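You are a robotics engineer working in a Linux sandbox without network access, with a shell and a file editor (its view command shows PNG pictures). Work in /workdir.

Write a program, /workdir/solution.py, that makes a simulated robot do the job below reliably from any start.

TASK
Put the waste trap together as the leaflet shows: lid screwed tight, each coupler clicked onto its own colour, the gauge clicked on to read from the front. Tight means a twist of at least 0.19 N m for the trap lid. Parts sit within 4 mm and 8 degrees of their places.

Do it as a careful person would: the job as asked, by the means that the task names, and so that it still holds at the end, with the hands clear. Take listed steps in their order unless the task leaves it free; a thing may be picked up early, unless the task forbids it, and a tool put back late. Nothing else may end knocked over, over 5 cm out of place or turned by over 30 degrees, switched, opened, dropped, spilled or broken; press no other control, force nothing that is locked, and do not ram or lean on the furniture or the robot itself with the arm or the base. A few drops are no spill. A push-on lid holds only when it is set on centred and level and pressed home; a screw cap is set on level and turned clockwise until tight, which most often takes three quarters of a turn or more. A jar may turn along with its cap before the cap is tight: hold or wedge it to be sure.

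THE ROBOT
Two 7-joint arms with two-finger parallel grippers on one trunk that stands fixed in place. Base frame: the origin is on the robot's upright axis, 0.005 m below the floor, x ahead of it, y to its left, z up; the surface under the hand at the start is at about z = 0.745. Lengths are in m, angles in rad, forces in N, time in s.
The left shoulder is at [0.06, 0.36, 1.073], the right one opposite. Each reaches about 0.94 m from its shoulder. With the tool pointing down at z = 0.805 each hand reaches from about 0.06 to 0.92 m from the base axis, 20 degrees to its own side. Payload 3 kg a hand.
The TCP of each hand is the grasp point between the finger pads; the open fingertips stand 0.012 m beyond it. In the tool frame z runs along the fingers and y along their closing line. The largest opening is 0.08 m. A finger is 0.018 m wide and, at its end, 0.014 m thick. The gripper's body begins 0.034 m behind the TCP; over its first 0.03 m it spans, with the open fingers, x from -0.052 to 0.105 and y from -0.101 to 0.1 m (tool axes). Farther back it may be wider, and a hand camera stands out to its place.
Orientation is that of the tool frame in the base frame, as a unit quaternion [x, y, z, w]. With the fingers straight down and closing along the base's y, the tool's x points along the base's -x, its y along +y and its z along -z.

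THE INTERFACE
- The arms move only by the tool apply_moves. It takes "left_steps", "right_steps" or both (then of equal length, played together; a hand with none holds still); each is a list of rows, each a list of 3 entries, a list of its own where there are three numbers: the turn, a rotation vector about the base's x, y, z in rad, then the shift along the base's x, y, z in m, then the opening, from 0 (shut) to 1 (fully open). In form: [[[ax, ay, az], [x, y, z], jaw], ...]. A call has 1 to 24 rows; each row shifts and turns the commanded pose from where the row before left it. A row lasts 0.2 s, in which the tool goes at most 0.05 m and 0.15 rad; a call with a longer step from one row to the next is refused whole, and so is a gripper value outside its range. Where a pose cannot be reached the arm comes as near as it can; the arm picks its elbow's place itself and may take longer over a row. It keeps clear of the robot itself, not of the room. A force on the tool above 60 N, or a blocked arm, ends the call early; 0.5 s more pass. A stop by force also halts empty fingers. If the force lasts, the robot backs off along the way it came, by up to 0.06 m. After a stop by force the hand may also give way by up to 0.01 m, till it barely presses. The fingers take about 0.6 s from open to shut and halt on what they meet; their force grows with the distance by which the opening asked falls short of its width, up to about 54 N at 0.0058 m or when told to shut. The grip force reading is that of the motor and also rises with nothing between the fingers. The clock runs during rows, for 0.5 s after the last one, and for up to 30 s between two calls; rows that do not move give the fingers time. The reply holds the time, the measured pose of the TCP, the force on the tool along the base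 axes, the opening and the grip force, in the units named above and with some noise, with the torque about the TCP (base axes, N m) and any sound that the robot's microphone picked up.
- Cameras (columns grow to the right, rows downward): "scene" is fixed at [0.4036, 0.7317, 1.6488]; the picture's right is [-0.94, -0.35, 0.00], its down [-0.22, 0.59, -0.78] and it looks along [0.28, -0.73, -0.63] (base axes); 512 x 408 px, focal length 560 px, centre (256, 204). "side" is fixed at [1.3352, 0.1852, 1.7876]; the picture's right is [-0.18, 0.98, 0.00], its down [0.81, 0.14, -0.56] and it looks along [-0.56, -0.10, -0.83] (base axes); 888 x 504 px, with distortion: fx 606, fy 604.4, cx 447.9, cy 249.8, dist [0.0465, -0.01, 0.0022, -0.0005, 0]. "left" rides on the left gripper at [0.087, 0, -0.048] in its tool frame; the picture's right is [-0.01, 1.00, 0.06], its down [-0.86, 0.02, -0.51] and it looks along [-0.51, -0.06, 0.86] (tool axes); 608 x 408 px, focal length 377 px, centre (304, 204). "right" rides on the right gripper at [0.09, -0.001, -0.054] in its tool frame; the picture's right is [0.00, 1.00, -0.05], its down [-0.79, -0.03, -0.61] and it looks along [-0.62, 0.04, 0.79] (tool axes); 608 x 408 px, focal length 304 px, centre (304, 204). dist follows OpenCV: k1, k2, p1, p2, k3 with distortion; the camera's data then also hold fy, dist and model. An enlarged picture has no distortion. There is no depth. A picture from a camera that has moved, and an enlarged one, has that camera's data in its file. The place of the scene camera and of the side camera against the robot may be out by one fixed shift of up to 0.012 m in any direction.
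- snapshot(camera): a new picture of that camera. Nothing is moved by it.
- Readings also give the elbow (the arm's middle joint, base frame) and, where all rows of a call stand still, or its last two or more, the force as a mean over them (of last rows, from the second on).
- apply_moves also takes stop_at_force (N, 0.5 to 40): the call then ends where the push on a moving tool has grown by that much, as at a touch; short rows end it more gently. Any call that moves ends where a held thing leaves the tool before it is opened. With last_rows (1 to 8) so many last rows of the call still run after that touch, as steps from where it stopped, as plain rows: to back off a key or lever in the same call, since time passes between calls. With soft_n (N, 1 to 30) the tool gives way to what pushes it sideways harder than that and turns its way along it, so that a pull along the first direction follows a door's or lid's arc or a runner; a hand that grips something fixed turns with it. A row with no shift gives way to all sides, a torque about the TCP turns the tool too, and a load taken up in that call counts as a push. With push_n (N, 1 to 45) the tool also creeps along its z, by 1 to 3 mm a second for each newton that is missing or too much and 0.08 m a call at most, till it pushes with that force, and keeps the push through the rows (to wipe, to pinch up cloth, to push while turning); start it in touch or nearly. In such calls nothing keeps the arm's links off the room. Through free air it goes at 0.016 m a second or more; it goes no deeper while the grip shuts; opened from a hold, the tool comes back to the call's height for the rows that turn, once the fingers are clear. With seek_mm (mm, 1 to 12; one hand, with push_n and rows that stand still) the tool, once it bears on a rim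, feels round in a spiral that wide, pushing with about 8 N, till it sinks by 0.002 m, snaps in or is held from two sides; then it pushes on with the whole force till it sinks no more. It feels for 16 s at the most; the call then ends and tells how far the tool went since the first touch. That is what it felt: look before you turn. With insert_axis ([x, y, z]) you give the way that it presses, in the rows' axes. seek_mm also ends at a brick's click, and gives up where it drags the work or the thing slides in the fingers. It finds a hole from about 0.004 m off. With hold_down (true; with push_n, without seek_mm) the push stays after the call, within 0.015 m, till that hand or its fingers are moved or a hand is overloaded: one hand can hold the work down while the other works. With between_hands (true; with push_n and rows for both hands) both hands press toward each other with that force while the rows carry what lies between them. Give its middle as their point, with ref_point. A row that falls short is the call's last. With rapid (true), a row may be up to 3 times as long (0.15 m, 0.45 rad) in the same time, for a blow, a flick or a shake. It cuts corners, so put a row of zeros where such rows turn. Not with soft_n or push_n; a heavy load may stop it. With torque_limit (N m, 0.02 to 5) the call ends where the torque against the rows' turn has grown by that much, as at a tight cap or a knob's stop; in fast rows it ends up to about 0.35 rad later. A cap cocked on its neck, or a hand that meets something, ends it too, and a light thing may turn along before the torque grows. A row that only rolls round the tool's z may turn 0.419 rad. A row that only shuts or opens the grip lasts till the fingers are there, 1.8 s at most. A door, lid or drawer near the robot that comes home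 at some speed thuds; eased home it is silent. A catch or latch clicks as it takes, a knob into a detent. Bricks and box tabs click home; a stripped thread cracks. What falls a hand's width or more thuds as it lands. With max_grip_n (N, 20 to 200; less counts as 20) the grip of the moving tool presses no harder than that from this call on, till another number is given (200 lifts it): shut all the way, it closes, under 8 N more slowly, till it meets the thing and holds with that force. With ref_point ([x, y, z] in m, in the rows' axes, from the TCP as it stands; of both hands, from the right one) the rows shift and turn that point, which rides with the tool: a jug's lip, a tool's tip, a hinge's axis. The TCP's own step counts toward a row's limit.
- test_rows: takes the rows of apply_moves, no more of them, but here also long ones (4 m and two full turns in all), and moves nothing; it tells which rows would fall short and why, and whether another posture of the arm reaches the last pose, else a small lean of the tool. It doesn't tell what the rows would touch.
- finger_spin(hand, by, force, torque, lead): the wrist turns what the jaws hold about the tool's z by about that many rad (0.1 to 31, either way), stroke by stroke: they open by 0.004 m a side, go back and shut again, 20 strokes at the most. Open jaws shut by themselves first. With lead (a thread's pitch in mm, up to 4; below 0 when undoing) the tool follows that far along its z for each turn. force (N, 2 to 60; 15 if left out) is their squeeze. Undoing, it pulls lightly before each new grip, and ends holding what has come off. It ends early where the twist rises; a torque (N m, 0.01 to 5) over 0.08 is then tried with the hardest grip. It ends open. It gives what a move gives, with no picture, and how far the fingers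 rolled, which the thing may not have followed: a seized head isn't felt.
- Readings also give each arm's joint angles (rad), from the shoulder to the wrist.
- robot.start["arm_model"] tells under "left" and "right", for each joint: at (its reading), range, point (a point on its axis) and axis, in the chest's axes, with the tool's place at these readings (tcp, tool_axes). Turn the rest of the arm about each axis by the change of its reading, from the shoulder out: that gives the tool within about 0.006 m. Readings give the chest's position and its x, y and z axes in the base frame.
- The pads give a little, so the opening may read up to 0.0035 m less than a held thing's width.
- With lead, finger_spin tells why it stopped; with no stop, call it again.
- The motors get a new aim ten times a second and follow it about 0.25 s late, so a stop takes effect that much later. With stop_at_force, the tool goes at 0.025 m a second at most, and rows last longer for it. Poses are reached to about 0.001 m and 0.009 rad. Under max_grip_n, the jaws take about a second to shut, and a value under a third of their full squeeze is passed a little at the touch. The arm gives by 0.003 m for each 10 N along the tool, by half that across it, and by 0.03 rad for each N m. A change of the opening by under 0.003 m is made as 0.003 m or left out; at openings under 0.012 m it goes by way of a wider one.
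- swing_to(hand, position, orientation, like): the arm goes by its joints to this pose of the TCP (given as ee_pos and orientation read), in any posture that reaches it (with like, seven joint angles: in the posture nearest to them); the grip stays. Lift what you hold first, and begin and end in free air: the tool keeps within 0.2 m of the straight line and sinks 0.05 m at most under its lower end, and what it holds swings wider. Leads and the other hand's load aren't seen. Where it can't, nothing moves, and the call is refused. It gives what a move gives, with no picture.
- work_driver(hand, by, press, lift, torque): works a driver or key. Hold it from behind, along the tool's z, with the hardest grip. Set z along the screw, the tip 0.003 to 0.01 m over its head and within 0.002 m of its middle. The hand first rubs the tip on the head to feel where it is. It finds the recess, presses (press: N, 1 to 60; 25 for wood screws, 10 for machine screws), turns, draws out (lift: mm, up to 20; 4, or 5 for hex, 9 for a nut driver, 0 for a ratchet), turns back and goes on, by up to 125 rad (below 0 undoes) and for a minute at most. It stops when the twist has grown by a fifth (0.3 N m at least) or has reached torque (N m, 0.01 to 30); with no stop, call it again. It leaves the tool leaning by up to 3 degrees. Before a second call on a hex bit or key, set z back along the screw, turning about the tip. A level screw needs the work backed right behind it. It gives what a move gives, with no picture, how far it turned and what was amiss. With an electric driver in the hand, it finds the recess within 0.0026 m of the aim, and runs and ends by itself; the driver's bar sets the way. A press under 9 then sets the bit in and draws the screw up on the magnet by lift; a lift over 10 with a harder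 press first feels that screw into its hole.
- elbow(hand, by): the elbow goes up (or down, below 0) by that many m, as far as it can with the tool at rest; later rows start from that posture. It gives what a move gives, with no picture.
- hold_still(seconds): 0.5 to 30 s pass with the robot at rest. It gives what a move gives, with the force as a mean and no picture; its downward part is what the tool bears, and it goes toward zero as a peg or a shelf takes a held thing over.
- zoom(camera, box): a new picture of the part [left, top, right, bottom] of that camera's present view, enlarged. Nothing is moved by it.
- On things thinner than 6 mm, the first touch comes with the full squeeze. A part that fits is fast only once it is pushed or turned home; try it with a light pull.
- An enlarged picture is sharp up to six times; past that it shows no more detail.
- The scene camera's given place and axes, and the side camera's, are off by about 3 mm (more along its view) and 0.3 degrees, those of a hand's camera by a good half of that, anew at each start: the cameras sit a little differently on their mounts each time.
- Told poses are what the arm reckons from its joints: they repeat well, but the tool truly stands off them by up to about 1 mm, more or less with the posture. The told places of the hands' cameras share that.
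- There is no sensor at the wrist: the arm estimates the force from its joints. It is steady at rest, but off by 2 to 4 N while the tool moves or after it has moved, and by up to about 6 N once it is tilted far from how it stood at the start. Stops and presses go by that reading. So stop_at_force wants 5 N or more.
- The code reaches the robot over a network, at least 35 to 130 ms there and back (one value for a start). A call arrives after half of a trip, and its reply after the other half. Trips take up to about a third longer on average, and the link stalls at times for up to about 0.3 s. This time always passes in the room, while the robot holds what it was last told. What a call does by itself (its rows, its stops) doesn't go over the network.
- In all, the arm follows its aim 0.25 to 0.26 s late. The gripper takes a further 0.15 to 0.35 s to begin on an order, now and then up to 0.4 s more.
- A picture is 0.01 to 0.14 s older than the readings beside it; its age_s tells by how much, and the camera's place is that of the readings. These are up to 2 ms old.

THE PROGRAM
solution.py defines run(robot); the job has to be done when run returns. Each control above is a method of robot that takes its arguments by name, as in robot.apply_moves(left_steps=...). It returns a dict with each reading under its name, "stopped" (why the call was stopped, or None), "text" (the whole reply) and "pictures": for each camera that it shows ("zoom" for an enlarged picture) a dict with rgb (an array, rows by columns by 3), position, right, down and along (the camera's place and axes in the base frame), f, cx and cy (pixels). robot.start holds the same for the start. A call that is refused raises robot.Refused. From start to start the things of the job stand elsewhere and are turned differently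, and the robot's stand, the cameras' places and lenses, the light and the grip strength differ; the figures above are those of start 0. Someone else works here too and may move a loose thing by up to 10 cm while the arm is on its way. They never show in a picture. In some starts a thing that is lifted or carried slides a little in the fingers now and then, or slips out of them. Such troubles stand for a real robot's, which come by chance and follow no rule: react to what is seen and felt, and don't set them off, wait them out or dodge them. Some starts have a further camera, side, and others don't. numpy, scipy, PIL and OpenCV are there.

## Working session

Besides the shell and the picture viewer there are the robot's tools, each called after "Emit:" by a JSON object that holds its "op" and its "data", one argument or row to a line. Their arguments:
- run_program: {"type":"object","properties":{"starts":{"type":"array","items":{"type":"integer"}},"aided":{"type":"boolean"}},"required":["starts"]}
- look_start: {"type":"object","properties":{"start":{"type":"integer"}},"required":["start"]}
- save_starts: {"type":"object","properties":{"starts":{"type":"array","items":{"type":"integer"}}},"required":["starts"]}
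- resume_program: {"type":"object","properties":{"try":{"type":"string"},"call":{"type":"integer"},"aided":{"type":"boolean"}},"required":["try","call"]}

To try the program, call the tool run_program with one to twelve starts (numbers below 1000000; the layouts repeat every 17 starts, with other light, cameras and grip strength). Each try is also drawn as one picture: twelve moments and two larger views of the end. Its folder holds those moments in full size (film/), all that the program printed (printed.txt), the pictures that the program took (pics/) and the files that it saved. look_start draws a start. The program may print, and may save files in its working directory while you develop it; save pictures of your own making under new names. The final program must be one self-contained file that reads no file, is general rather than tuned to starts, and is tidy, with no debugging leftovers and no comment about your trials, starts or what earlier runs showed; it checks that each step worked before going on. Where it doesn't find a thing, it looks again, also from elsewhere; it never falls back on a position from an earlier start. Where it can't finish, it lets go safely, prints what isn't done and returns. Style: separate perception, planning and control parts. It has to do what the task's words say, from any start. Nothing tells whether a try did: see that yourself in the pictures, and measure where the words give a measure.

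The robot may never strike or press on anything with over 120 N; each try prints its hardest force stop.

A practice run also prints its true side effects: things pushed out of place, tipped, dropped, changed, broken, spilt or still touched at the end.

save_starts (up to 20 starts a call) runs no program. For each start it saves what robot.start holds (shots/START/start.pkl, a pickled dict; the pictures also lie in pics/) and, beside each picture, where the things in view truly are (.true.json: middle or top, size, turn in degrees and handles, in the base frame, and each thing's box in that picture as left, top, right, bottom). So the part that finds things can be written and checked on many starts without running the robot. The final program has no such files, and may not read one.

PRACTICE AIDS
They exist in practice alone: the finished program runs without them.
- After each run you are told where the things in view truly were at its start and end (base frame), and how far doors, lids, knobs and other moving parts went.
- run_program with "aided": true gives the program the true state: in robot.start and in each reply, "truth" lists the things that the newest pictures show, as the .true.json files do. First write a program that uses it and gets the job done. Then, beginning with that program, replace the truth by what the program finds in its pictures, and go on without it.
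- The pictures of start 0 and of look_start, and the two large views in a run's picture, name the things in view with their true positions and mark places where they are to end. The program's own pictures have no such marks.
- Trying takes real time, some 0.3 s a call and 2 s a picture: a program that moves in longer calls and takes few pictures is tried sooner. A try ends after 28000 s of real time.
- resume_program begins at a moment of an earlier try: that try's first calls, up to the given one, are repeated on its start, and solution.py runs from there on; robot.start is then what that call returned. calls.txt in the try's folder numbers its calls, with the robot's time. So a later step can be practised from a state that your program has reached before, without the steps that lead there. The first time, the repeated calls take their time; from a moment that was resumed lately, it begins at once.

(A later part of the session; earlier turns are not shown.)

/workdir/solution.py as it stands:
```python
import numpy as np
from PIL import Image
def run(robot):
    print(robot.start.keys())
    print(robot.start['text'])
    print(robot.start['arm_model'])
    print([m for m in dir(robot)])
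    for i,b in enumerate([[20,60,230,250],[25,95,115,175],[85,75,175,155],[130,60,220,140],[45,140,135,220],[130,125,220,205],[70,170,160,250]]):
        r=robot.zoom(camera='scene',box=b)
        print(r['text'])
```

View /workdir/tmp/a.png

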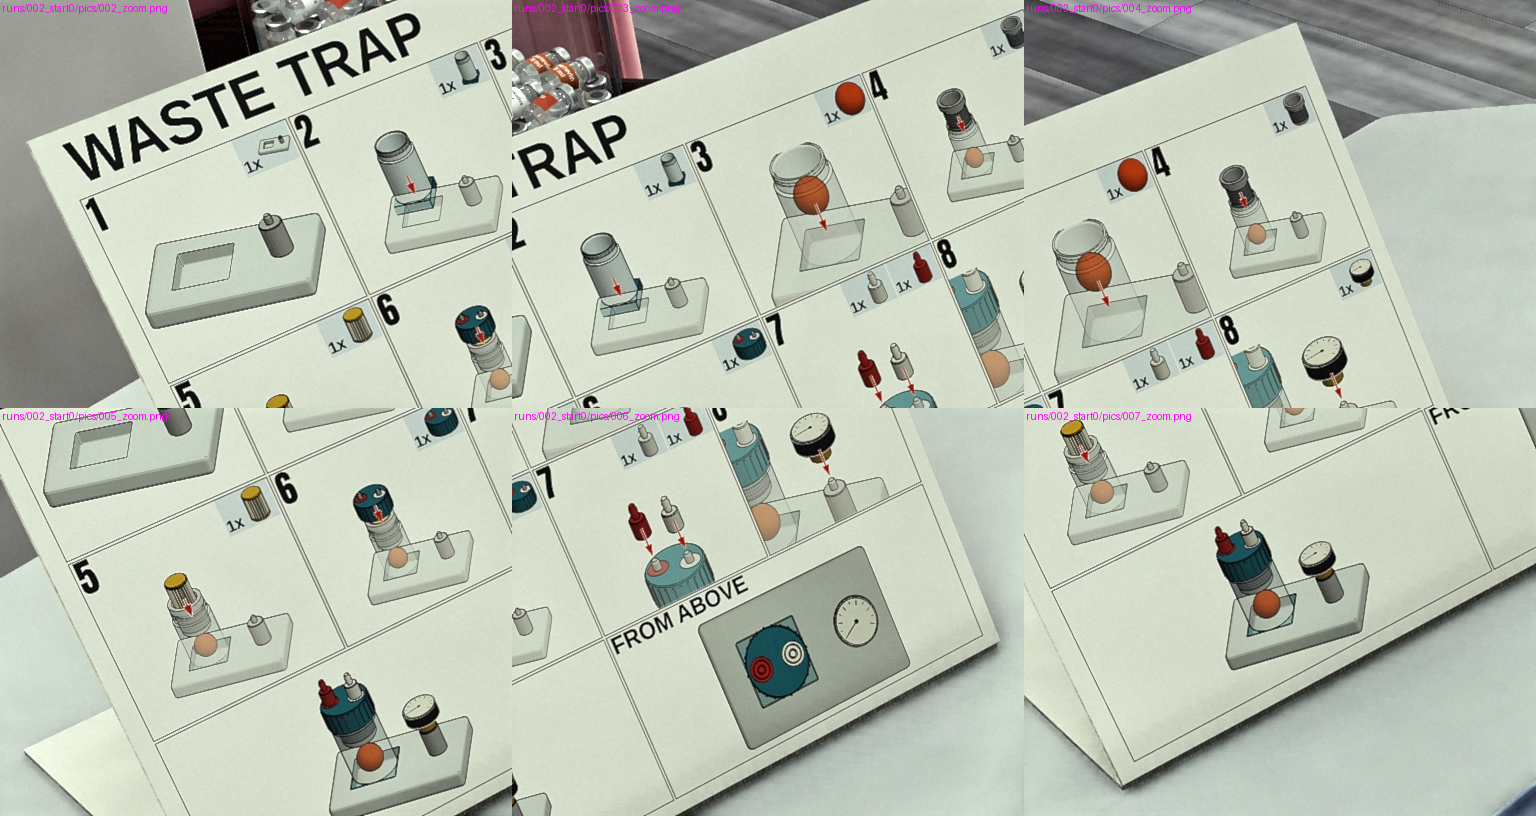

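View /workdir/tmp/b.png

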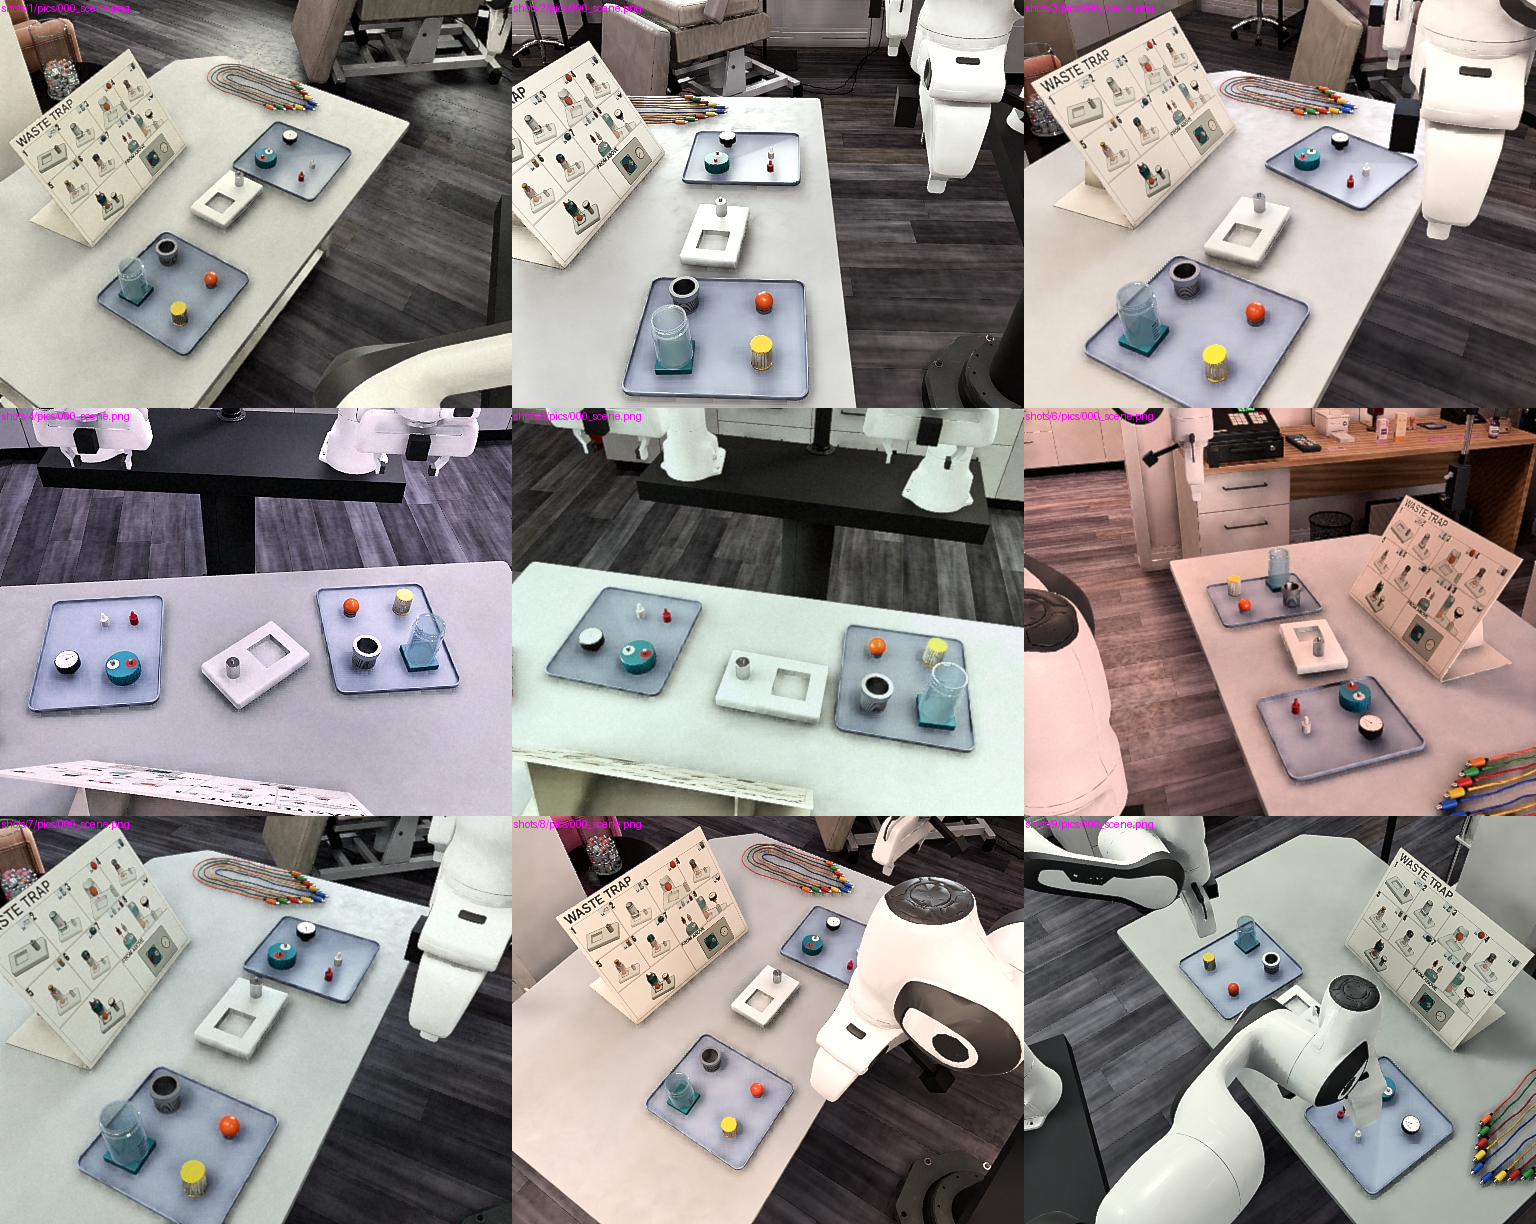

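```bash
cd /workdir; cat > tools/tab.py <<'EOF'
import json,glob,pickle,sys,numpy as np
def truth(s):
    T={}
    for f in sorted(glob.glob(f'shots/{s}/pics/*.true.json')):
        for t in json.load(open(f))['things']:
            k=(t['name'],tuple(t['centre']))
            T[k]=t
    return list(T.values())
if __name__=='__main__':
  names=['waste trap holder','waste jar','float ball','strainer basket','pleated filter','trap lid','hose coupler','vacuum gauge','fittings tray']
  for n in names:
    print(n)
    for s in range(17):
        for t in truth(s):
            if t['name']==n: print('  ',s,t['centre'],t['size'],t['yaw'],t['foot_top_z'], t['tilt'] or '')
  print({t['name'] for s in range(17) for t in truth(s)})
  for s in range(17):
    d=pickle.load(open(f'shots/{s}/start.pkl','rb'))
    print(s,d['left_ee_pos'],d['right_ee_pos'],d['chest position'],{k:(v['rgb'].shape[:2],round(v['f'])) for k,v in d['pictures'].items()})
EOF
python3 tools/tab.py
```

```text
waste trap holder
   0 [0.792, -0.277, 0.779] [0.167, 0.108, 0.068] -84.0 [0.745, 0.813] 
   1 [0.815, -0.242, 0.765] [0.166, 0.107, 0.067] -106.0 [0.731, 0.799] 
   2 [0.777, 0.228, 0.768] [0.162, 0.105, 0.066] -87.0 [0.735, 0.801] 
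   3 [0.789, -0.141, 0.767] [0.159, 0.103, 0.065] -96.0 [0.734, 0.799] 
   4 [0.784, 0.148, 0.77] [0.172, 0.111, 0.07] -46.0 [0.735, 0.804] 
   5 [0.804, 0.064, 0.768] [0.183, 0.118, 0.074] -90.0 [0.73, 0.805] 
   6 [0.763, 0.157, 0.777] [0.181, 0.117, 0.073] -86.0 [0.74, 0.813] 
   7 [0.812, 0.143, 0.772] [0.182, 0.118, 0.074] -86.0 [0.735, 0.809] 
   8 [0.8, 0.153, 0.777] [0.161, 0.104, 0.065] -82.0 [0.745, 0.81] 
   9 [0.73, 0.3, 0.767] [0.158, 0.102, 0.064] -71.0 [0.735, 0.799] 
   10 [0.741, 0.271, 0.782] [0.179, 0.116, 0.073] -41.0 [0.746, 0.819] 
   11 [0.805, -0.005, 0.776] [0.173, 0.112, 0.07] -111.0 [0.741, 0.811] 
   12 [0.831, -0.145, 0.779] [0.167, 0.108, 0.068] -76.0 [0.745, 0.813] 
   13 [0.821, -0.006, 0.779] [0.181, 0.117, 0.074] -80.0 [0.743, 0.816] 
   14 [0.833, -0.187, 0.782] [0.165, 0.107, 0.067] -78.0 [0.748, 0.815] 
   15 [0.748, 0.267, 0.772] [0.169, 0.109, 0.068] -43.0 [0.738, 0.806] 
   16 [0.818, 0.142, 0.767] [0.167, 0.108, 0.068] -65.0 [0.733, 0.801] 
waste jar
   0 [0.906, 0.067, 0.798] [0.055, 0.055, 0.098] -102.0 [0.749, 0.847] 
   1 [0.9, 0.086, 0.784] [0.055, 0.055, 0.098] -101.0 [0.735, 0.833] 
   2 [0.768, 0.51, 0.787] [0.053, 0.053, 0.095] -79.0 [0.739, 0.834] 
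   3 [0.863, 0.126, 0.785] [0.053, 0.053, 0.094] -100.0 [0.738, 0.832] 
   4 [0.744, 0.45, 0.789] [0.057, 0.057, 0.101] -78.0 [0.739, 0.84] 
   5 [0.793, 0.35, 0.788] [0.06, 0.06, 0.108] -85.0 [0.734, 0.842] 
   6 [0.73, 0.476, 0.797] [0.06, 0.06, 0.106] -76.0 [0.744, 0.85] 
   7 [0.809, 0.484, 0.793] [0.06, 0.06, 0.107] -84.0 [0.739, 0.846] 
   8 [0.743, 0.481, 0.796] [0.053, 0.053, 0.095] -77.0 [0.748, 0.843] 
   9 [0.69, 0.58, 0.785] [0.052, 0.052, 0.093] -73.0 [0.739, 0.832] 
   10 [0.686, 0.614, 0.803] [0.059, 0.059, 0.105] -73.0 [0.75, 0.855] 
   11 [0.817, 0.28, 0.796] [0.057, 0.057, 0.102] -84.0 [0.745, 0.847] 
   12 [0.912, 0.148, 0.798] [0.055, 0.055, 0.098] -99.0 [0.749, 0.847] 
   13 [0.813, 0.342, 0.8] [0.06, 0.06, 0.107] -86.0 [0.746, 0.853] 
   14 [0.896, 0.117, 0.8] [0.054, 0.054, 0.097] -98.0 [0.752, 0.849] 
   15 [0.704, 0.597, 0.791] [0.056, 0.056, 0.099] -75.0 [0.741, 0.84] 
   16 [0.746, 0.464, 0.786] [0.055, 0.055, 0.098] -74.0 [0.737, 0.835] 
float ball
   0 [0.761, -0.005, 0.769] [0.031, 0.031, 0.031] -105.0 [0.753, 0.784] 
   1 [0.756, 0.009, 0.755] [0.031, 0.031, 0.031] -104.0 [0.739, 0.77] 
   2 [0.655, 0.388, 0.758] [0.03, 0.03, 0.03] -82.0 [0.742, 0.773] 
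   3 [0.718, 0.05, 0.756] [0.03, 0.03, 0.03] -103.0 [0.741, 0.771] 
   4 [0.634, 0.328, 0.759] [0.032, 0.032, 0.032] -81.0 [0.742, 0.775] 
   5 [0.673, 0.239, 0.755] [0.034, 0.034, 0.034] -88.0 [0.738, 0.772] 
   6 [0.624, 0.35, 0.764] [0.034, 0.034, 0.034] -79.0 [0.747, 0.781] 
   7 [0.695, 0.373, 0.76] [0.034, 0.034, 0.034] -87.0 [0.743, 0.777] 
   8 [0.637, 0.358, 0.768] [0.03, 0.03, 0.03] -80.0 [0.753, 0.783] 
   9 [0.597, 0.442, 0.757] [0.03, 0.03, 0.03] -76.0 [0.742, 0.772] 
   10 [0.593, 0.482, 0.771] [0.033, 0.033, 0.033] -76.0 [0.754, 0.788] 
   11 [0.699, 0.173, 0.765] [0.032, 0.032, 0.032] -87.0 [0.749, 0.781] 
   12 [0.769, 0.074, 0.768] [0.031, 0.031, 0.031] -102.0 [0.752, 0.784] 
   13 [0.69, 0.234, 0.767] [0.034, 0.034, 0.034] -89.0 [0.75, 0.784] 
   14 [0.751, 0.037, 0.771] [0.031, 0.031, 0.031] -101.0 [0.756, 0.786] 
   15 [0.599, 0.47, 0.761] [0.032, 0.032, 0.031] -78.0 [0.745, 0.776] 
   16 [0.653, 0.333, 0.757] [0.031, 0.031, 0.031] -77.0 [0.741, 0.772] 
strainer basket
   0 [0.878, -0.037, 0.774] [0.049, 0.049, 0.049] -105.0 [0.749, 0.798] 
   1 [0.873, -0.02, 0.76] [0.049, 0.049, 0.049] -104.0 [0.735, 0.784] 
   2 [0.783, 0.406, 0.763] [0.048, 0.048, 0.048] -82.0 [0.739, 0.787] 
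   3 [0.84, 0.022, 0.761] [0.047, 0.047, 0.047] -103.0 [0.738, 0.785] 
   4 [0.76, 0.347, 0.764] [0.051, 0.051, 0.051] -81.0 [0.739, 0.789] 
   5 [0.796, 0.244, 0.761] [0.054, 0.054, 0.054] -88.0 [0.734, 0.788] 
   6 [0.749, 0.374, 0.77] [0.053, 0.053, 0.053] -79.0 [0.744, 0.797] 
   7 [0.815, 0.38, 0.766] [0.053, 0.053, 0.053] -87.0 [0.739, 0.793] 
   8 [0.761, 0.38, 0.772] [0.047, 0.047, 0.047] -80.0 [0.748, 0.796] 
   9 [0.717, 0.473, 0.762] [0.047, 0.047, 0.047] -76.0 [0.739, 0.785] 
   10 [0.711, 0.511, 0.776] [0.053, 0.053, 0.053] -76.0 [0.75, 0.803] 
   11 [0.822, 0.179, 0.77] [0.051, 0.051, 0.051] -87.0 [0.745, 0.796] 
   12 [0.89, 0.048, 0.773] [0.049, 0.049, 0.049] -102.0 [0.749, 0.798] 
   13 [0.816, 0.238, 0.773] [0.053, 0.053, 0.053] -89.0 [0.746, 0.8] 
   14 [0.875, 0.013, 0.776] [0.049, 0.049, 0.049] -101.0 [0.752, 0.8] 
   15 [0.725, 0.496, 0.766] [0.05, 0.05, 0.05] -78.0 [0.741, 0.791] 
   16 [0.77, 0.361, 0.762] [0.049, 0.049, 0.049] -77.0 [0.737, 0.786] 
pleated filter
   0 [0.789, 0.099, 0.771] [0.033, 0.033, 0.044] -105.0 [0.749, 0.793] 
   1 [0.782, 0.115, 0.757] [0.033, 0.033, 0.044] -104.0 [0.735, 0.779] 
   2 [0.64, 0.492, 0.76] [0.032, 0.032, 0.043] -82.0 [0.739, 0.782] 
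   3 [0.741, 0.153, 0.759] [0.032, 0.032, 0.042] -103.0 [0.738, 0.78] 
   4 [0.618, 0.431, 0.761] [0.034, 0.034, 0.045] -81.0 [0.739, 0.784] 
   5 [0.669, 0.346, 0.758] [0.036, 0.036, 0.048] -88.0 [0.734, 0.783] 
   6 [0.604, 0.452, 0.768] [0.036, 0.036, 0.048] -79.0 [0.744, 0.792] 
   7 [0.689, 0.478, 0.763] [0.036, 0.036, 0.048] -87.0 [0.739, 0.787] 
   8 [0.62, 0.459, 0.77] [0.032, 0.032, 0.043] -80.0 [0.748, 0.791] 
   9 [0.569, 0.549, 0.76] [0.031, 0.031, 0.042] -76.0 [0.739, 0.78] 
   10 [0.568, 0.585, 0.774] [0.035, 0.035, 0.047] -76.0 [0.75, 0.797] 
   11 [0.694, 0.275, 0.768] [0.034, 0.034, 0.046] -87.0 [0.745, 0.791] 
   12 [0.791, 0.174, 0.771] [0.033, 0.033, 0.044] -102.0 [0.749, 0.793] 
   13 [0.688, 0.338, 0.77] [0.036, 0.036, 0.048] -89.0 [0.746, 0.794] 
   14 [0.771, 0.141, 0.774] [0.033, 0.033, 0.044] -101.0 [0.752, 0.796] 
   15 [0.578, 0.571, 0.764] [0.033, 0.033, 0.045] -78.0 [0.741, 0.786] 
   16 [0.629, 0.436, 0.759] [0.033, 0.033, 0.044] -77.0 [0.737, 0.781] 
trap lid
   0 [0.766, -0.467, 0.767] [0.059, 0.059, 0.035] -105.0 [0.749, 0.784] 
   1 [0.773, -0.417, 0.753] [0.059, 0.059, 0.035] -104.0 [0.735, 0.771] 
   2 [0.84, -0.018, 0.756] [0.057, 0.057, 0.034] -82.0 [0.739, 0.773] 
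   3 [0.742, -0.399, 0.755] [0.056, 0.056, 0.034] -115.0 [0.738, 0.772] 
   4 [0.817, -0.091, 0.757] [0.061, 0.061, 0.036] -81.0 [0.739, 0.775] 
   5 [0.8, -0.199, 0.754] [0.065, 0.065, 0.039] -90.0 [0.734, 0.773] 
   6 [0.814, -0.043, 0.763] [0.064, 0.064, 0.038] -79.0 [0.744, 0.782] 
   7 [0.836, -0.06, 0.758] [0.064, 0.064, 0.039] -87.0 [0.739, 0.778] 
   8 [0.823, -0.059, 0.766] [0.057, 0.057, 0.034] -79.0 [0.748, 0.783] 
   9 [0.813, 0.039, 0.755] [0.056, 0.056, 0.034] -77.0 [0.739, 0.772] 
   10 [0.811, 0.083, 0.769] [0.063, 0.063, 0.038] -76.0 [0.75, 0.788] 
   11 [0.839, -0.264, 0.763] [0.061, 0.061, 0.037] -87.0 [0.745, 0.782] 
   12 [0.797, -0.364, 0.766] [0.059, 0.059, 0.035] -103.0 [0.749, 0.784] 
   13 [0.829, -0.201, 0.766] [0.064, 0.064, 0.038] -92.0 [0.746, 0.785] 
   14 [0.798, -0.384, 0.769] [0.058, 0.058, 0.035] -98.0 [0.752, 0.787] 
   15 [0.811, 0.057, 0.759] [0.059, 0.059, 0.036] -78.0 [0.741, 0.777] 
   16 [0.877, -0.058, 0.755] [0.059, 0.059, 0.035] -85.0 [0.737, 0.772] 
hose coupler
   0 [0.656, -0.428, 0.764] [0.016, 0.016, 0.03] -105.0 [0.749, 0.779] 
   0 [0.641, -0.486, 0.764] [0.016, 0.016, 0.03] -105.0 [0.749, 0.779] 
   1 [0.662, -0.38, 0.751] [0.016, 0.016, 0.03] -104.0 [0.735, 0.766] 
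   1 [0.648, -0.438, 0.751] [0.016, 0.016, 0.03] -104.0 [0.735, 0.766] 
   2 [0.716, -0.025, 0.754] [0.015, 0.015, 0.03] -82.0 [0.739, 0.769] 
   2 [0.723, -0.081, 0.754] [0.015, 0.015, 0.03] -82.0 [0.739, 0.769] 
   3 [0.637, -0.339, 0.752] [0.015, 0.015, 0.029] -115.0 [0.738, 0.767] 
   3 [0.612, -0.391, 0.752] [0.015, 0.015, 0.029] -115.0 [0.738, 0.767] 
   4 [0.695, -0.101, 0.754] [0.016, 0.016, 0.031] -81.0 [0.739, 0.77] 
   4 [0.704, -0.157, 0.754] [0.016, 0.016, 0.031] -81.0 [0.739, 0.77] 
   5 [0.681, -0.19, 0.751] [0.017, 0.017, 0.033] -90.0 [0.734, 0.768] 
   5 [0.681, -0.248, 0.751] [0.017, 0.017, 0.033] -90.0 [0.734, 0.768] 
   6 [0.691, -0.056, 0.76] [0.017, 0.017, 0.033] -79.0 [0.744, 0.777] 
   6 [0.701, -0.112, 0.76] [0.017, 0.017, 0.033] -79.0 [0.744, 0.777] 
   7 [0.719, -0.057, 0.756] [0.017, 0.017, 0.033] -87.0 [0.739, 0.772] 
   7 [0.722, -0.114, 0.756] [0.017, 0.017, 0.033] -87.0 [0.739, 0.772] 
   8 [0.703, -0.074, 0.763] [0.015, 0.015, 0.029] -79.0 [0.748, 0.778] 
   8 [0.713, -0.128, 0.763] [0.015, 0.015, 0.029] -79.0 [0.748, 0.778] 
   9 [0.694, 0.021, 0.753] [0.015, 0.015, 0.029] -77.0 [0.739, 0.767] 
   9 [0.708, -0.037, 0.753] [0.015, 0.015, 0.029] -77.0 [0.739, 0.767] 
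   10 [0.695, 0.065, 0.766] [0.017, 0.017, 0.033] -76.0 [0.75, 0.783] 
   10 [0.708, 0.009, 0.766] [0.017, 0.017, 0.033] -76.0 [0.75, 0.783] 
   11 [0.72, -0.26, 0.761] [0.016, 0.016, 0.031] -87.0 [0.745, 0.777] 
   11 [0.723, -0.316, 0.761] [0.016, 0.016, 0.031] -87.0 [0.745, 0.777] 
   12 [0.684, -0.328, 0.764] [0.016, 0.016, 0.03] -103.0 [0.749, 0.779] 
   12 [0.671, -0.382, 0.764] [0.016, 0.016, 0.03] -103.0 [0.749, 0.779] 
   13 [0.708, -0.187, 0.763] [0.017, 0.017, 0.033] -92.0 [0.746, 0.78] 
   13 [0.706, -0.243, 0.763] [0.017, 0.017, 0.033] -92.0 [0.746, 0.78] 
   14 [0.679, -0.356, 0.767] [0.016, 0.016, 0.03] -98.0 [0.752, 0.782] 
   14 [0.671, -0.414, 0.767] [0.016, 0.016, 0.03] -98.0 [0.752, 0.782] 
   15 [0.688, 0.041, 0.757] [0.016, 0.016, 0.031] -78.0 [0.741, 0.772] 
   15 [0.699, -0.014, 0.757] [0.016, 0.016, 0.031] -78.0 [0.741, 0.772] 
   16 [0.76, -0.059, 0.752] [0.016, 0.016, 0.03] -85.0 [0.737, 0.768] 
   16 [0.765, -0.116, 0.752] [0.016, 0.016, 0.03] -85.0 [0.737, 0.768] 
vacuum gauge
   0 [0.726, -0.564, 0.764] [0.042, 0.042, 0.03] -105.0 [0.749, 0.779] 
   1 [0.735, -0.515, 0.751] [0.042, 0.042, 0.03] -104.0 [0.735, 0.766] 
   2 [0.839, -0.119, 0.754] [0.041, 0.041, 0.03] -82.0 [0.739, 0.769] 
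   3 [0.685, -0.485, 0.752] [0.04, 0.04, 0.029] -115.0 [0.738, 0.767] 
   4 [0.819, -0.192, 0.754] [0.043, 0.043, 0.031] -81.0 [0.739, 0.77] 
   5 [0.786, -0.301, 0.751] [0.046, 0.046, 0.033] -90.0 [0.734, 0.768] 
   6 [0.817, -0.143, 0.76] [0.046, 0.046, 0.033] -79.0 [0.744, 0.777] 
   7 [0.827, -0.16, 0.756] [0.046, 0.046, 0.033] -87.0 [0.739, 0.772] 
   8 [0.827, -0.158, 0.763] [0.041, 0.041, 0.029] -79.0 [0.748, 0.778] 
   9 [0.823, -0.067, 0.753] [0.04, 0.04, 0.029] -77.0 [0.739, 0.767] 
   10 [0.821, -0.018, 0.766] [0.045, 0.045, 0.033] -76.0 [0.75, 0.783] 
   11 [0.829, -0.361, 0.761] [0.044, 0.044, 0.031] -87.0 [0.745, 0.777] 
   12 [0.761, -0.456, 0.764] [0.042, 0.042, 0.03] -103.0 [0.749, 0.779] 
   13 [0.81, -0.3, 0.763] [0.046, 0.046, 0.033] -92.0 [0.746, 0.78] 
   14 [0.769, -0.482, 0.767] [0.042, 0.042, 0.03] -98.0 [0.752, 0.782] 
   15 [0.816, -0.042, 0.757] [0.043, 0.043, 0.031] -78.0 [0.741, 0.772] 
   16 [0.872, -0.16, 0.752] [0.042, 0.042, 0.03] -85.0 [0.737, 0.768] 
fittings tray
   0 [0.699, -0.501, 0.751] [0.236, 0.251, 0.012] -105.0 [0.745, 0.757] 
   2 [0.787, -0.073, 0.741] [0.229, 0.268, 0.011] -82.0 [0.735, 0.746] 
   3 [0.669, -0.418, 0.74] [0.231, 0.26, 0.011] -115.0 [0.734, 0.745] 
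   4 [0.767, -0.147, 0.741] [0.228, 0.264, 0.012] -81.0 [0.735, 0.746] 
   5 [0.743, -0.248, 0.736] [0.232, 0.257, 0.011] -90.0 [0.73, 0.742] 
   7 [0.782, -0.11, 0.741] [0.228, 0.251, 0.012] -87.0 [0.735, 0.747] 
   8 [0.775, -0.116, 0.75] [0.223, 0.26, 0.012] -79.0 [0.744, 0.756] 
   9 [0.768, -0.023, 0.741] [0.24, 0.257, 0.012] -77.0 [0.735, 0.746] 
   10 [0.768, 0.023, 0.752] [0.23, 0.253, 0.012] -76.0 [0.746, 0.758] 
   12 [0.731, -0.396, 0.751] [0.223, 0.257, 0.011] -103.0 [0.745, 0.756] 
   13 [0.769, -0.246, 0.748] [0.227, 0.261, 0.011] -92.0 [0.743, 0.754] 
   14 [0.733, -0.423, 0.754] [0.232, 0.263, 0.012] -98.0 [0.748, 0.76] 
   15 [0.762, -0.001, 0.743] [0.225, 0.268, 0.011] -78.0 [0.737, 0.749] 
   16 [0.825, -0.111, 0.739] [0.231, 0.25, 0.012] -85.0 [0.733, 0.745] 
{'fittings tray', 'pleated filter', 'hose coupler', 'trap lid', 'blue plug', 'yellow plug', 'waste jar', 'orange plug', 'green plug', 'vacuum gauge', 'float ball', 'jar tray', 'red plug', 'waste trap holder', 'strainer basket'}
0 [0.4397, 0.5383, 1.0914] [0.5534, -0.4107, 1.0578] [-0.0001, -0.0, 1.073] {'scene': ((408, 512), 560), 'right': ((408, 608), 304), 'left': ((408, 608), 377), 'side': ((504, 888), 606)}
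1 [0.4324, 0.5543, 1.0737] [0.2805, -0.7173, 1.0159] [-0.0001, -0.0, 1.0731] {'scene': ((408, 512), 560), 'right': ((408, 608), 345), 'left': ((408, 608), 335), 'side': ((504, 888), 681)}
2 [0.447, 0.4174, 1.0734] [0.4806, -0.0682, 1.0438] [0.0, 0.0001, 1.0731] {'scene': ((408, 512), 511), 'right': ((408, 608), 346), 'left': ((408, 608), 330), 'side': ((504, 888), 650)}
3 [0.5018, 0.1338, 1.0728] [0.5827, -0.3745, 1.0146] [-0.0001, -0.0, 1.0729] {'scene': ((408, 512), 527), 'right': ((408, 608), 336), 'left': ((408, 608), 328), 'side': ((504, 888), 674)}
4 [0.5229, 0.3995, 1.0093] [0.5322, -0.159, 1.0014] [0.0, -0.0001, 1.0729] {'scene': ((408, 512), 538), 'right': ((408, 608), 314), 'left': ((408, 608), 353), 'side': ((504, 888), 688)}
5 [0.5355, 0.2511, 1.0761] [0.6261, -0.2563, 1.0786] [-0.0001, -0.0001, 1.0729] {'scene': ((408, 512), 496), 'right': ((408, 608), 375), 'left': ((408, 608), 327), 'side': ((504, 888), 674)}
6 [0.5248, 0.3194, 1.0891] [0.4205, -0.5754, 1.012] [0.0, 0.0001, 1.0729] {'scene': ((408, 512), 560), 'right': ((408, 608), 357), 'left': ((408, 608), 365), 'side': ((504, 888), 674)}
7 [0.4563, 0.2888, 1.0878] [0.5712, -0.1623, 1.0453] [0.0001, -0.0001, 1.0728] {'scene': ((408, 512), 503), 'right': ((408, 608), 312), 'left': ((408, 608), 315), 'side': ((504, 888), 586)}
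8 [0.4598, 0.3218, 1.0985] [0.666, -0.1022, 1.0968] [-0.0002, -0.0002, 1.0729] {'scene': ((408, 512), 413), 'right': ((408, 608), 337), 'left': ((408, 608), 367), 'side': ((504, 888), 571)}
9 [0.5248, 0.413, 1.0869] [0.6312, -0.0306, 1.0416] [-0.0002, -0.0, 1.073] {'scene': ((408, 512), 560), 'right': ((408, 608), 332), 'left': ((408, 608), 343), 'side': ((504, 888), 524)}
10 [0.4294, 0.4196, 1.0904] [0.6574, -0.0056, 1.0535] [-0.0001, 0.0, 1.0729] {'scene': ((408, 512), 524), 'right': ((408, 608), 375), 'left': ((408, 608), 337), 'side': ((504, 888), 695)}
11 [0.5352, 0.2392, 1.0193] [0.4413, -0.7451, 1.0099] [-0.0, -0.0001, 1.073] {'scene': ((408, 512), 560), 'right': ((408, 608), 311), 'left': ((408, 608), 329), 'side': ((504, 888), 592)}
12 [0.5683, 0.1809, 1.0808] [0.4935, -0.3142, 1.0109] [0.0001, -0.0002, 1.0729] {'scene': ((408, 512), 444), 'right': ((408, 608), 336), 'left': ((408, 608), 336), 'side': ((504, 888), 681)}
13 [0.6167, 0.2756, 0.9903] [0.6425, -0.2523, 1.0817] [0.0002, -0.0001, 1.0731] {'scene': ((408, 512), 560), 'right': ((408, 608), 369), 'left': ((408, 608), 308), 'side': ((504, 888), 614)}
14 [0.4222, 0.5723, 1.0517] [0.4668, -0.3788, 1.0012] [0.0, 0.0001, 1.073] {'scene': ((408, 512), 543), 'right': ((408, 608), 300), 'left': ((408, 608), 326), 'side': ((504, 888), 681)}
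15 [0.4669, 0.4828, 0.9918] [0.5702, -0.0364, 1.0669] [-0.0001, 0.0, 1.0731] {'scene': ((408, 512), 510), 'right': ((408, 608), 341), 'left': ((408, 608), 355), 'side': ((504, 888), 612)}
16 [0.5865, 0.3062, 1.0164] [0.5309, -0.0913, 1.0735] [-0.0001, 0.0002, 1.073] {'scene': ((408, 512), 483), 'right': ((408, 608), 304), 'left': ((408, 608), 313), 'side': ((504, 888), 607)}
```

View /workdir/tmp/c.png

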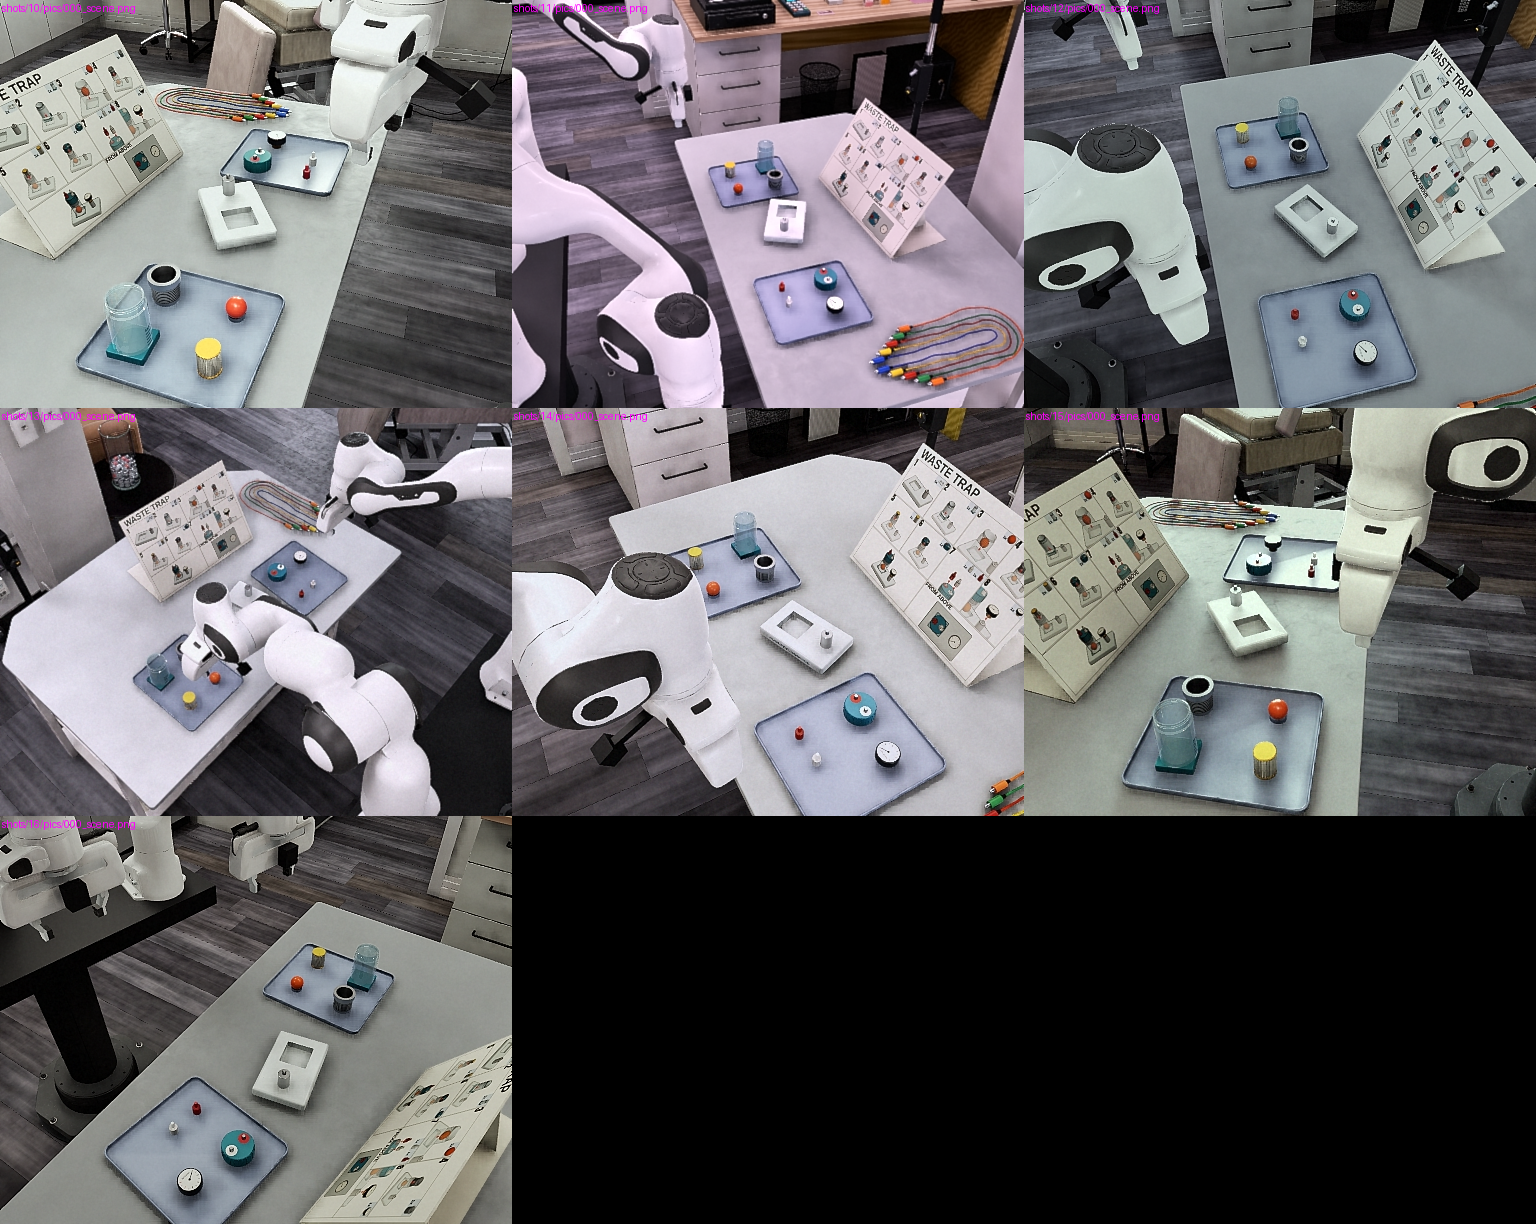

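```bash
cd /workdir; mkdir -p dev; cat > dev/base0.py <<'EOF'
import numpy as np, pickle, cv2
from scipy.spatial.transform import Rotation as Rot
DOWN=np.diag([-1.,1,-1])
def Rz(a): return Rot.from_rotvec([0,0,a]).as_matrix()
def Ry(a): return Rot.from_rotvec([0,a,0]).as_matrix()
def down(yaw,pitch=0): return Rz(yaw)@Ry(pitch)@DOWN
def proj(c,P):
    d=np.asarray(P,float)-np.array(c['position'])
    z=d@np.array(c['along'])
    return np.stack([c['cx']+c['f']*(d@np.array(c['right']))/z,c['cy']+c['f']*(d@np.array(c['down']))/z],-1)
class Bot:
    def __init__(s,robot):
        s.r=robot; s.last=robot.start; s.jaw={h:min(1,s.last[h+'_width']/0.08+0.002) for h in('left','right')}
        s.truth={}
        s.upd(robot.start)
    def upd(s,r):
        if 'left_ee_pos' in r: s.last=r
        for t in r.get('truth',[]) or []:
            s.truth.setdefault(t['name'],[]).append(t)
        return r
    def p(s,h): return np.array(s.last[h+'_ee_pos'])
    def R(s,h): return Rot.from_quat(s.last[h+'_orientation']).as_matrix()
    def rows(s,h,p,R,step=0.04,astep=0.14,jaw=None):
        dp=np.asarray(p)-s.p(h); rv=Rot.from_matrix(R@s.R(h).T).as_rotvec() if R is not None else np.zeros(3)
        n=int(max(1,np.ceil(np.linalg.norm(dp)/step),np.ceil(np.linalg.norm(rv)/astep)))
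        if jaw is not None: s.jaw[h]=jaw
        return [[(rv/n).tolist(),(dp/n).tolist(),s.jaw[h]]]*n
    def play(s,h,rows,**k):
        for i in range(0,len(rows),24):
            r=s.upd(s.r.apply_moves(**{h+'_steps':rows[i:i+24]},**k))
            if r['stopped']: break
        return r
    def go(s,h,p,R=None,step=0.04,jaw=None,**k):
        return s.play(h,s.rows(h,p,R,step,jaw=jaw),**k)
    def rel(s,h,d,step=0.04,rv=(0,0,0),**k):
        d=np.array(d,float);rv=np.array(rv,float)
        n=int(max(1,np.ceil(np.linalg.norm(d)/step-1e-6),np.ceil(np.linalg.norm(rv)/0.14)))
        return s.play(h,[[(rv/n).tolist(),(d/n).tolist(),s.jaw[h]]]*n,**k)
    def grip(s,h,j,**k):
        s.jaw[h]=j
        return s.play(h,[[[0,0,0],[0,0,0],j]]*2,**k)
    def snap(s,h):
        return s.upd(s.r.snapshot(camera=h))['pictures'][h]
    def zoom(s,h,P,half,c=None):
        c=c or s.snap(h)
        u,v=proj(c,P); z=(np.array(P)-c['position'])@np.array(c['along'])
        H,W=c['rgb'].shape[:2]
        hh=min(H/2,max(H/12,half*c['f']/z)); ww=hh*W/H
        u=np.clip(u,ww,W-ww); v=np.clip(v,hh,H-hh)
        return s.upd(s.r.zoom(camera=h,box=[int(u-ww),int(v-hh),int(u+ww),int(v+hh)]))['pictures']['zoom']
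    def say(s,h,tag=''):
        r=s.last
        print(tag,'t',r['time_s'],'p',r[h+'_ee_pos'],'rv',np.round(Rot.from_matrix(s.R(h)@DOWN).as_rotvec(),3),'F',r[h+'_contact_force'],'M',r[h+'_moment'],'w',r[h+'_width'],'g',r[h+'_gripper_force'],'q7',r[h+'_joint angles'][6],'stop',r['stopped'],[l for l in r['text'].split('\n') if not l.startswith(('left_','right_','chest','time_s'))])
EOF
cat dev/base0.py - > solution.py <<'EOF'
def run(robot):
    b=Bot(robot)
    T={k:list(v) for k,v in b.truth.items()}
    print(T)
    first=True
    for h,names in (('right',['waste trap holder','trap lid','vacuum gauge','hose coupler']),('left',['pleated filter','float ball','strainer basket','waste jar'])):
        home=b.p(h)
        for n in names:
            t=T[n][0]; P=np.array(t['centre'])
            sh=np.array([0.06,0.36 if h=='left' else -0.36])
            yaw=np.arctan2(*(P[:2]-sh)[::-1])
            d=np.array([np.cos(yaw),np.sin(yaw),0])
            half=max(t['size'])*0.75
            r=b.go(h,np.r_[(P+0.03*d)[:2],0.92],down(yaw,0.15)); b.say(h,n)
            if first: print(r['text'],r.keys(),r['pictures'].keys()); first=False
            b.zoom(h,P,half)
            b.go(h,np.r_[(P-0.07*d)[:2],0.92],down(yaw,-0.2))
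            b.go(h,np.r_[(P-0.075*d)[:2],0.83],down(yaw,-0.7)); b.say(h,n)
            b.zoom(h,P,half)
            b.go(h,np.r_[(P-0.07*d)[:2],0.92],down(yaw,0))
        b.go(h,home,down(0))
EOF
```

```text
(no output)
```

Emit:
{"op": "run_program", "data": {
  "starts": [0],
  "aided": true
}}

```text
start 0: the program ran to its end; ended at 74 s after 66 calls; force stops 0; side effects: none; picture: runs/003_start0/film.png
truly, at the start (base frame, m): waste trap holder middle [0.792, -0.277, 0.779], turned -84.0 degrees; waste jar middle [0.906, 0.067, 0.798], turned -102.0 degrees; float ball middle [0.761, -0.005, 0.769], turned -105.0 degrees; strainer basket middle [0.878, -0.037, 0.774], turned -105.0 degrees; pleated filter middle [0.789, 0.099, 0.771], turned -105.0 degrees; trap lid middle [0.766, -0.467, 0.767], turned -105.0 degrees; hose coupler middle [0.656, -0.428, 0.764], turned -105.0 degrees; hose coupler middle [0.641, -0.486, 0.764], turned -105.0 degrees; vacuum gauge middle [0.726, -0.564, 0.764], turned -105.0 degrees; fittings tray middle [0.699, -0.501, 0.751], turned -105.0 degrees
truly, at the end (base frame, m): waste trap holder middle [0.792, -0.277, 0.779], turned -84.0 degrees; waste jar middle [0.906, 0.067, 0.798], turned -102.0 degrees; float ball middle [0.761, -0.005, 0.769], turned -105.0 degrees; strainer basket middle [0.878, -0.037, 0.774], turned -105.0 degrees; pleated filter middle [0.789, 0.099, 0.771], turned -105.0 degrees; trap lid middle [0.766, -0.467, 0.767], turned -105.0 degrees; hose coupler middle [0.656, -0.428, 0.764], turned -105.0 degrees; hose coupler middle [0.641, -0.486, 0.764], turned -105.0 degrees; vacuum gauge middle [0.726, -0.564, 0.764], turned -105.0 degrees; fittings tray middle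 [0.699, -0.501, 0.751], turned -105.0 degrees
ut the tool's z of: [2.618, -4.189]"]
hose coupler t 33.9 p [0.5821, -0.4199, 0.8305] rv [-0.039 -0.69  -0.11 ] F [0.7, 0.9, 1.0] M [0.25, 0.02, -0.05] w 0.0799 g 0.1 q7 -1.682 stop None ["right joints allow a turn about the tool's z of: [4.712, -2.618]"]
pleated filter t 41.9 p [0.7943, 0.1154, 0.9306] rv [ 0.024  0.137 -0.322] F [0.7, -0.9, 0.9] M [0.1, 0.07, 0.01] w 0.0799 g 0.0 q7 0.037 stop None ['left hand out of reach, approached as far as the arm can: row 16 (row 16: the arm is stretched; short by 0.037 m and 0.017 rad)', "left joints allow a turn about the tool's z of: [3.665, -2.094]"]
pleated filter t 46.1 p [0.718, 0.125, 0.8312] rv [-0.117 -0.693 -0.326] F [1.0, -0.5, 0.9] M [-0.07, -0.08, 0.26] w 0.0799 g 0.0 q7 0.368 stop None ["left joints allow a turn about the tool's z of: [5.236, -3.665]"]
float ball t 50.7 p [0.7674, 0.0253, 0.9201] rv [ 0.026  0.103 -0.44 ] F [0.0, -0.3, 0.0] M [-0.33, 0.01, -0.17] w 0.0799 g 0.0 q7 0.049 stop None ['left hand out of reach, approached as far as the arm can: row 3 (row 3: the arm is stretched; short by 0.01 m and 0.017 rad)', "left joints allow a turn about the tool's z of: [3.665, -2.094]"]
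float ball t 54.2 p [0.694, 0.029, 0.8299] rv [-0.171 -0.687 -0.468] F [-0.3, -0.6, 3.0] M [-0.14, 0.02, 0.06] w 0.0799 g 0.1 q7 0.501 stop None ["left joints allow a turn about the tool's z of: [5.411, -3.84]"]
strainer basket t 58.3 p [0.7679, 0.0011, 0.9198] rv [ 0.016  0.05  -0.464] F [1.0, -0.1, 1.4] M [-0.15, 0.08, -0.08] w 0.0799 g 0.1 q7 0.065 stop None ['left hand out of reach, approached as far as the arm can: row 3 (row 3: the arm is stretched; short by 0.036 m and 0.017 rad)', "left joints allow a turn about the tool's z of: [3.665, -2.094]"]
strainer basket t 61.4 p [0.8109, -0.0054, 0.8297] rv [-0.161 -0.685 -0.43 ] F [-0.2, -1.6, 1.8] M [0.01, -0.04, 0.27] w 0.0799 g 0.0 q7 0.368 stop None ["left joints allow a turn about the tool's z of: [4.363, -2.793]"]
waste jar t 64.6 p [0.8128, -0.0058, 0.9009] rv [-0.036 -0.147 -0.452] F [0.3, -0.2, 1.6] M [-0.14, -0.07, 0.0] w 0.0799 g 0.1 q7 0.049 stop None ['left hand out of reach, approached as far as the arm can: row 1 (row 1: the arm is stretched; short by 0.035 m and 0.087 rad)', "left joints allow a turn about the tool's z of: [3.665, -2.094]"]
waste jar t 67.9 p [0.8355, 0.0924, 0.8301] rv [-0.117 -0.693 -0.316] F [0.4, -1.5, 2.7] M [-0.2, 0.17, 0.36] w 0.0799 g 0.0 q7 0.243 stop None ["left joints allow a turn about the tool's z of: [4.538, -2.793]"]
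```

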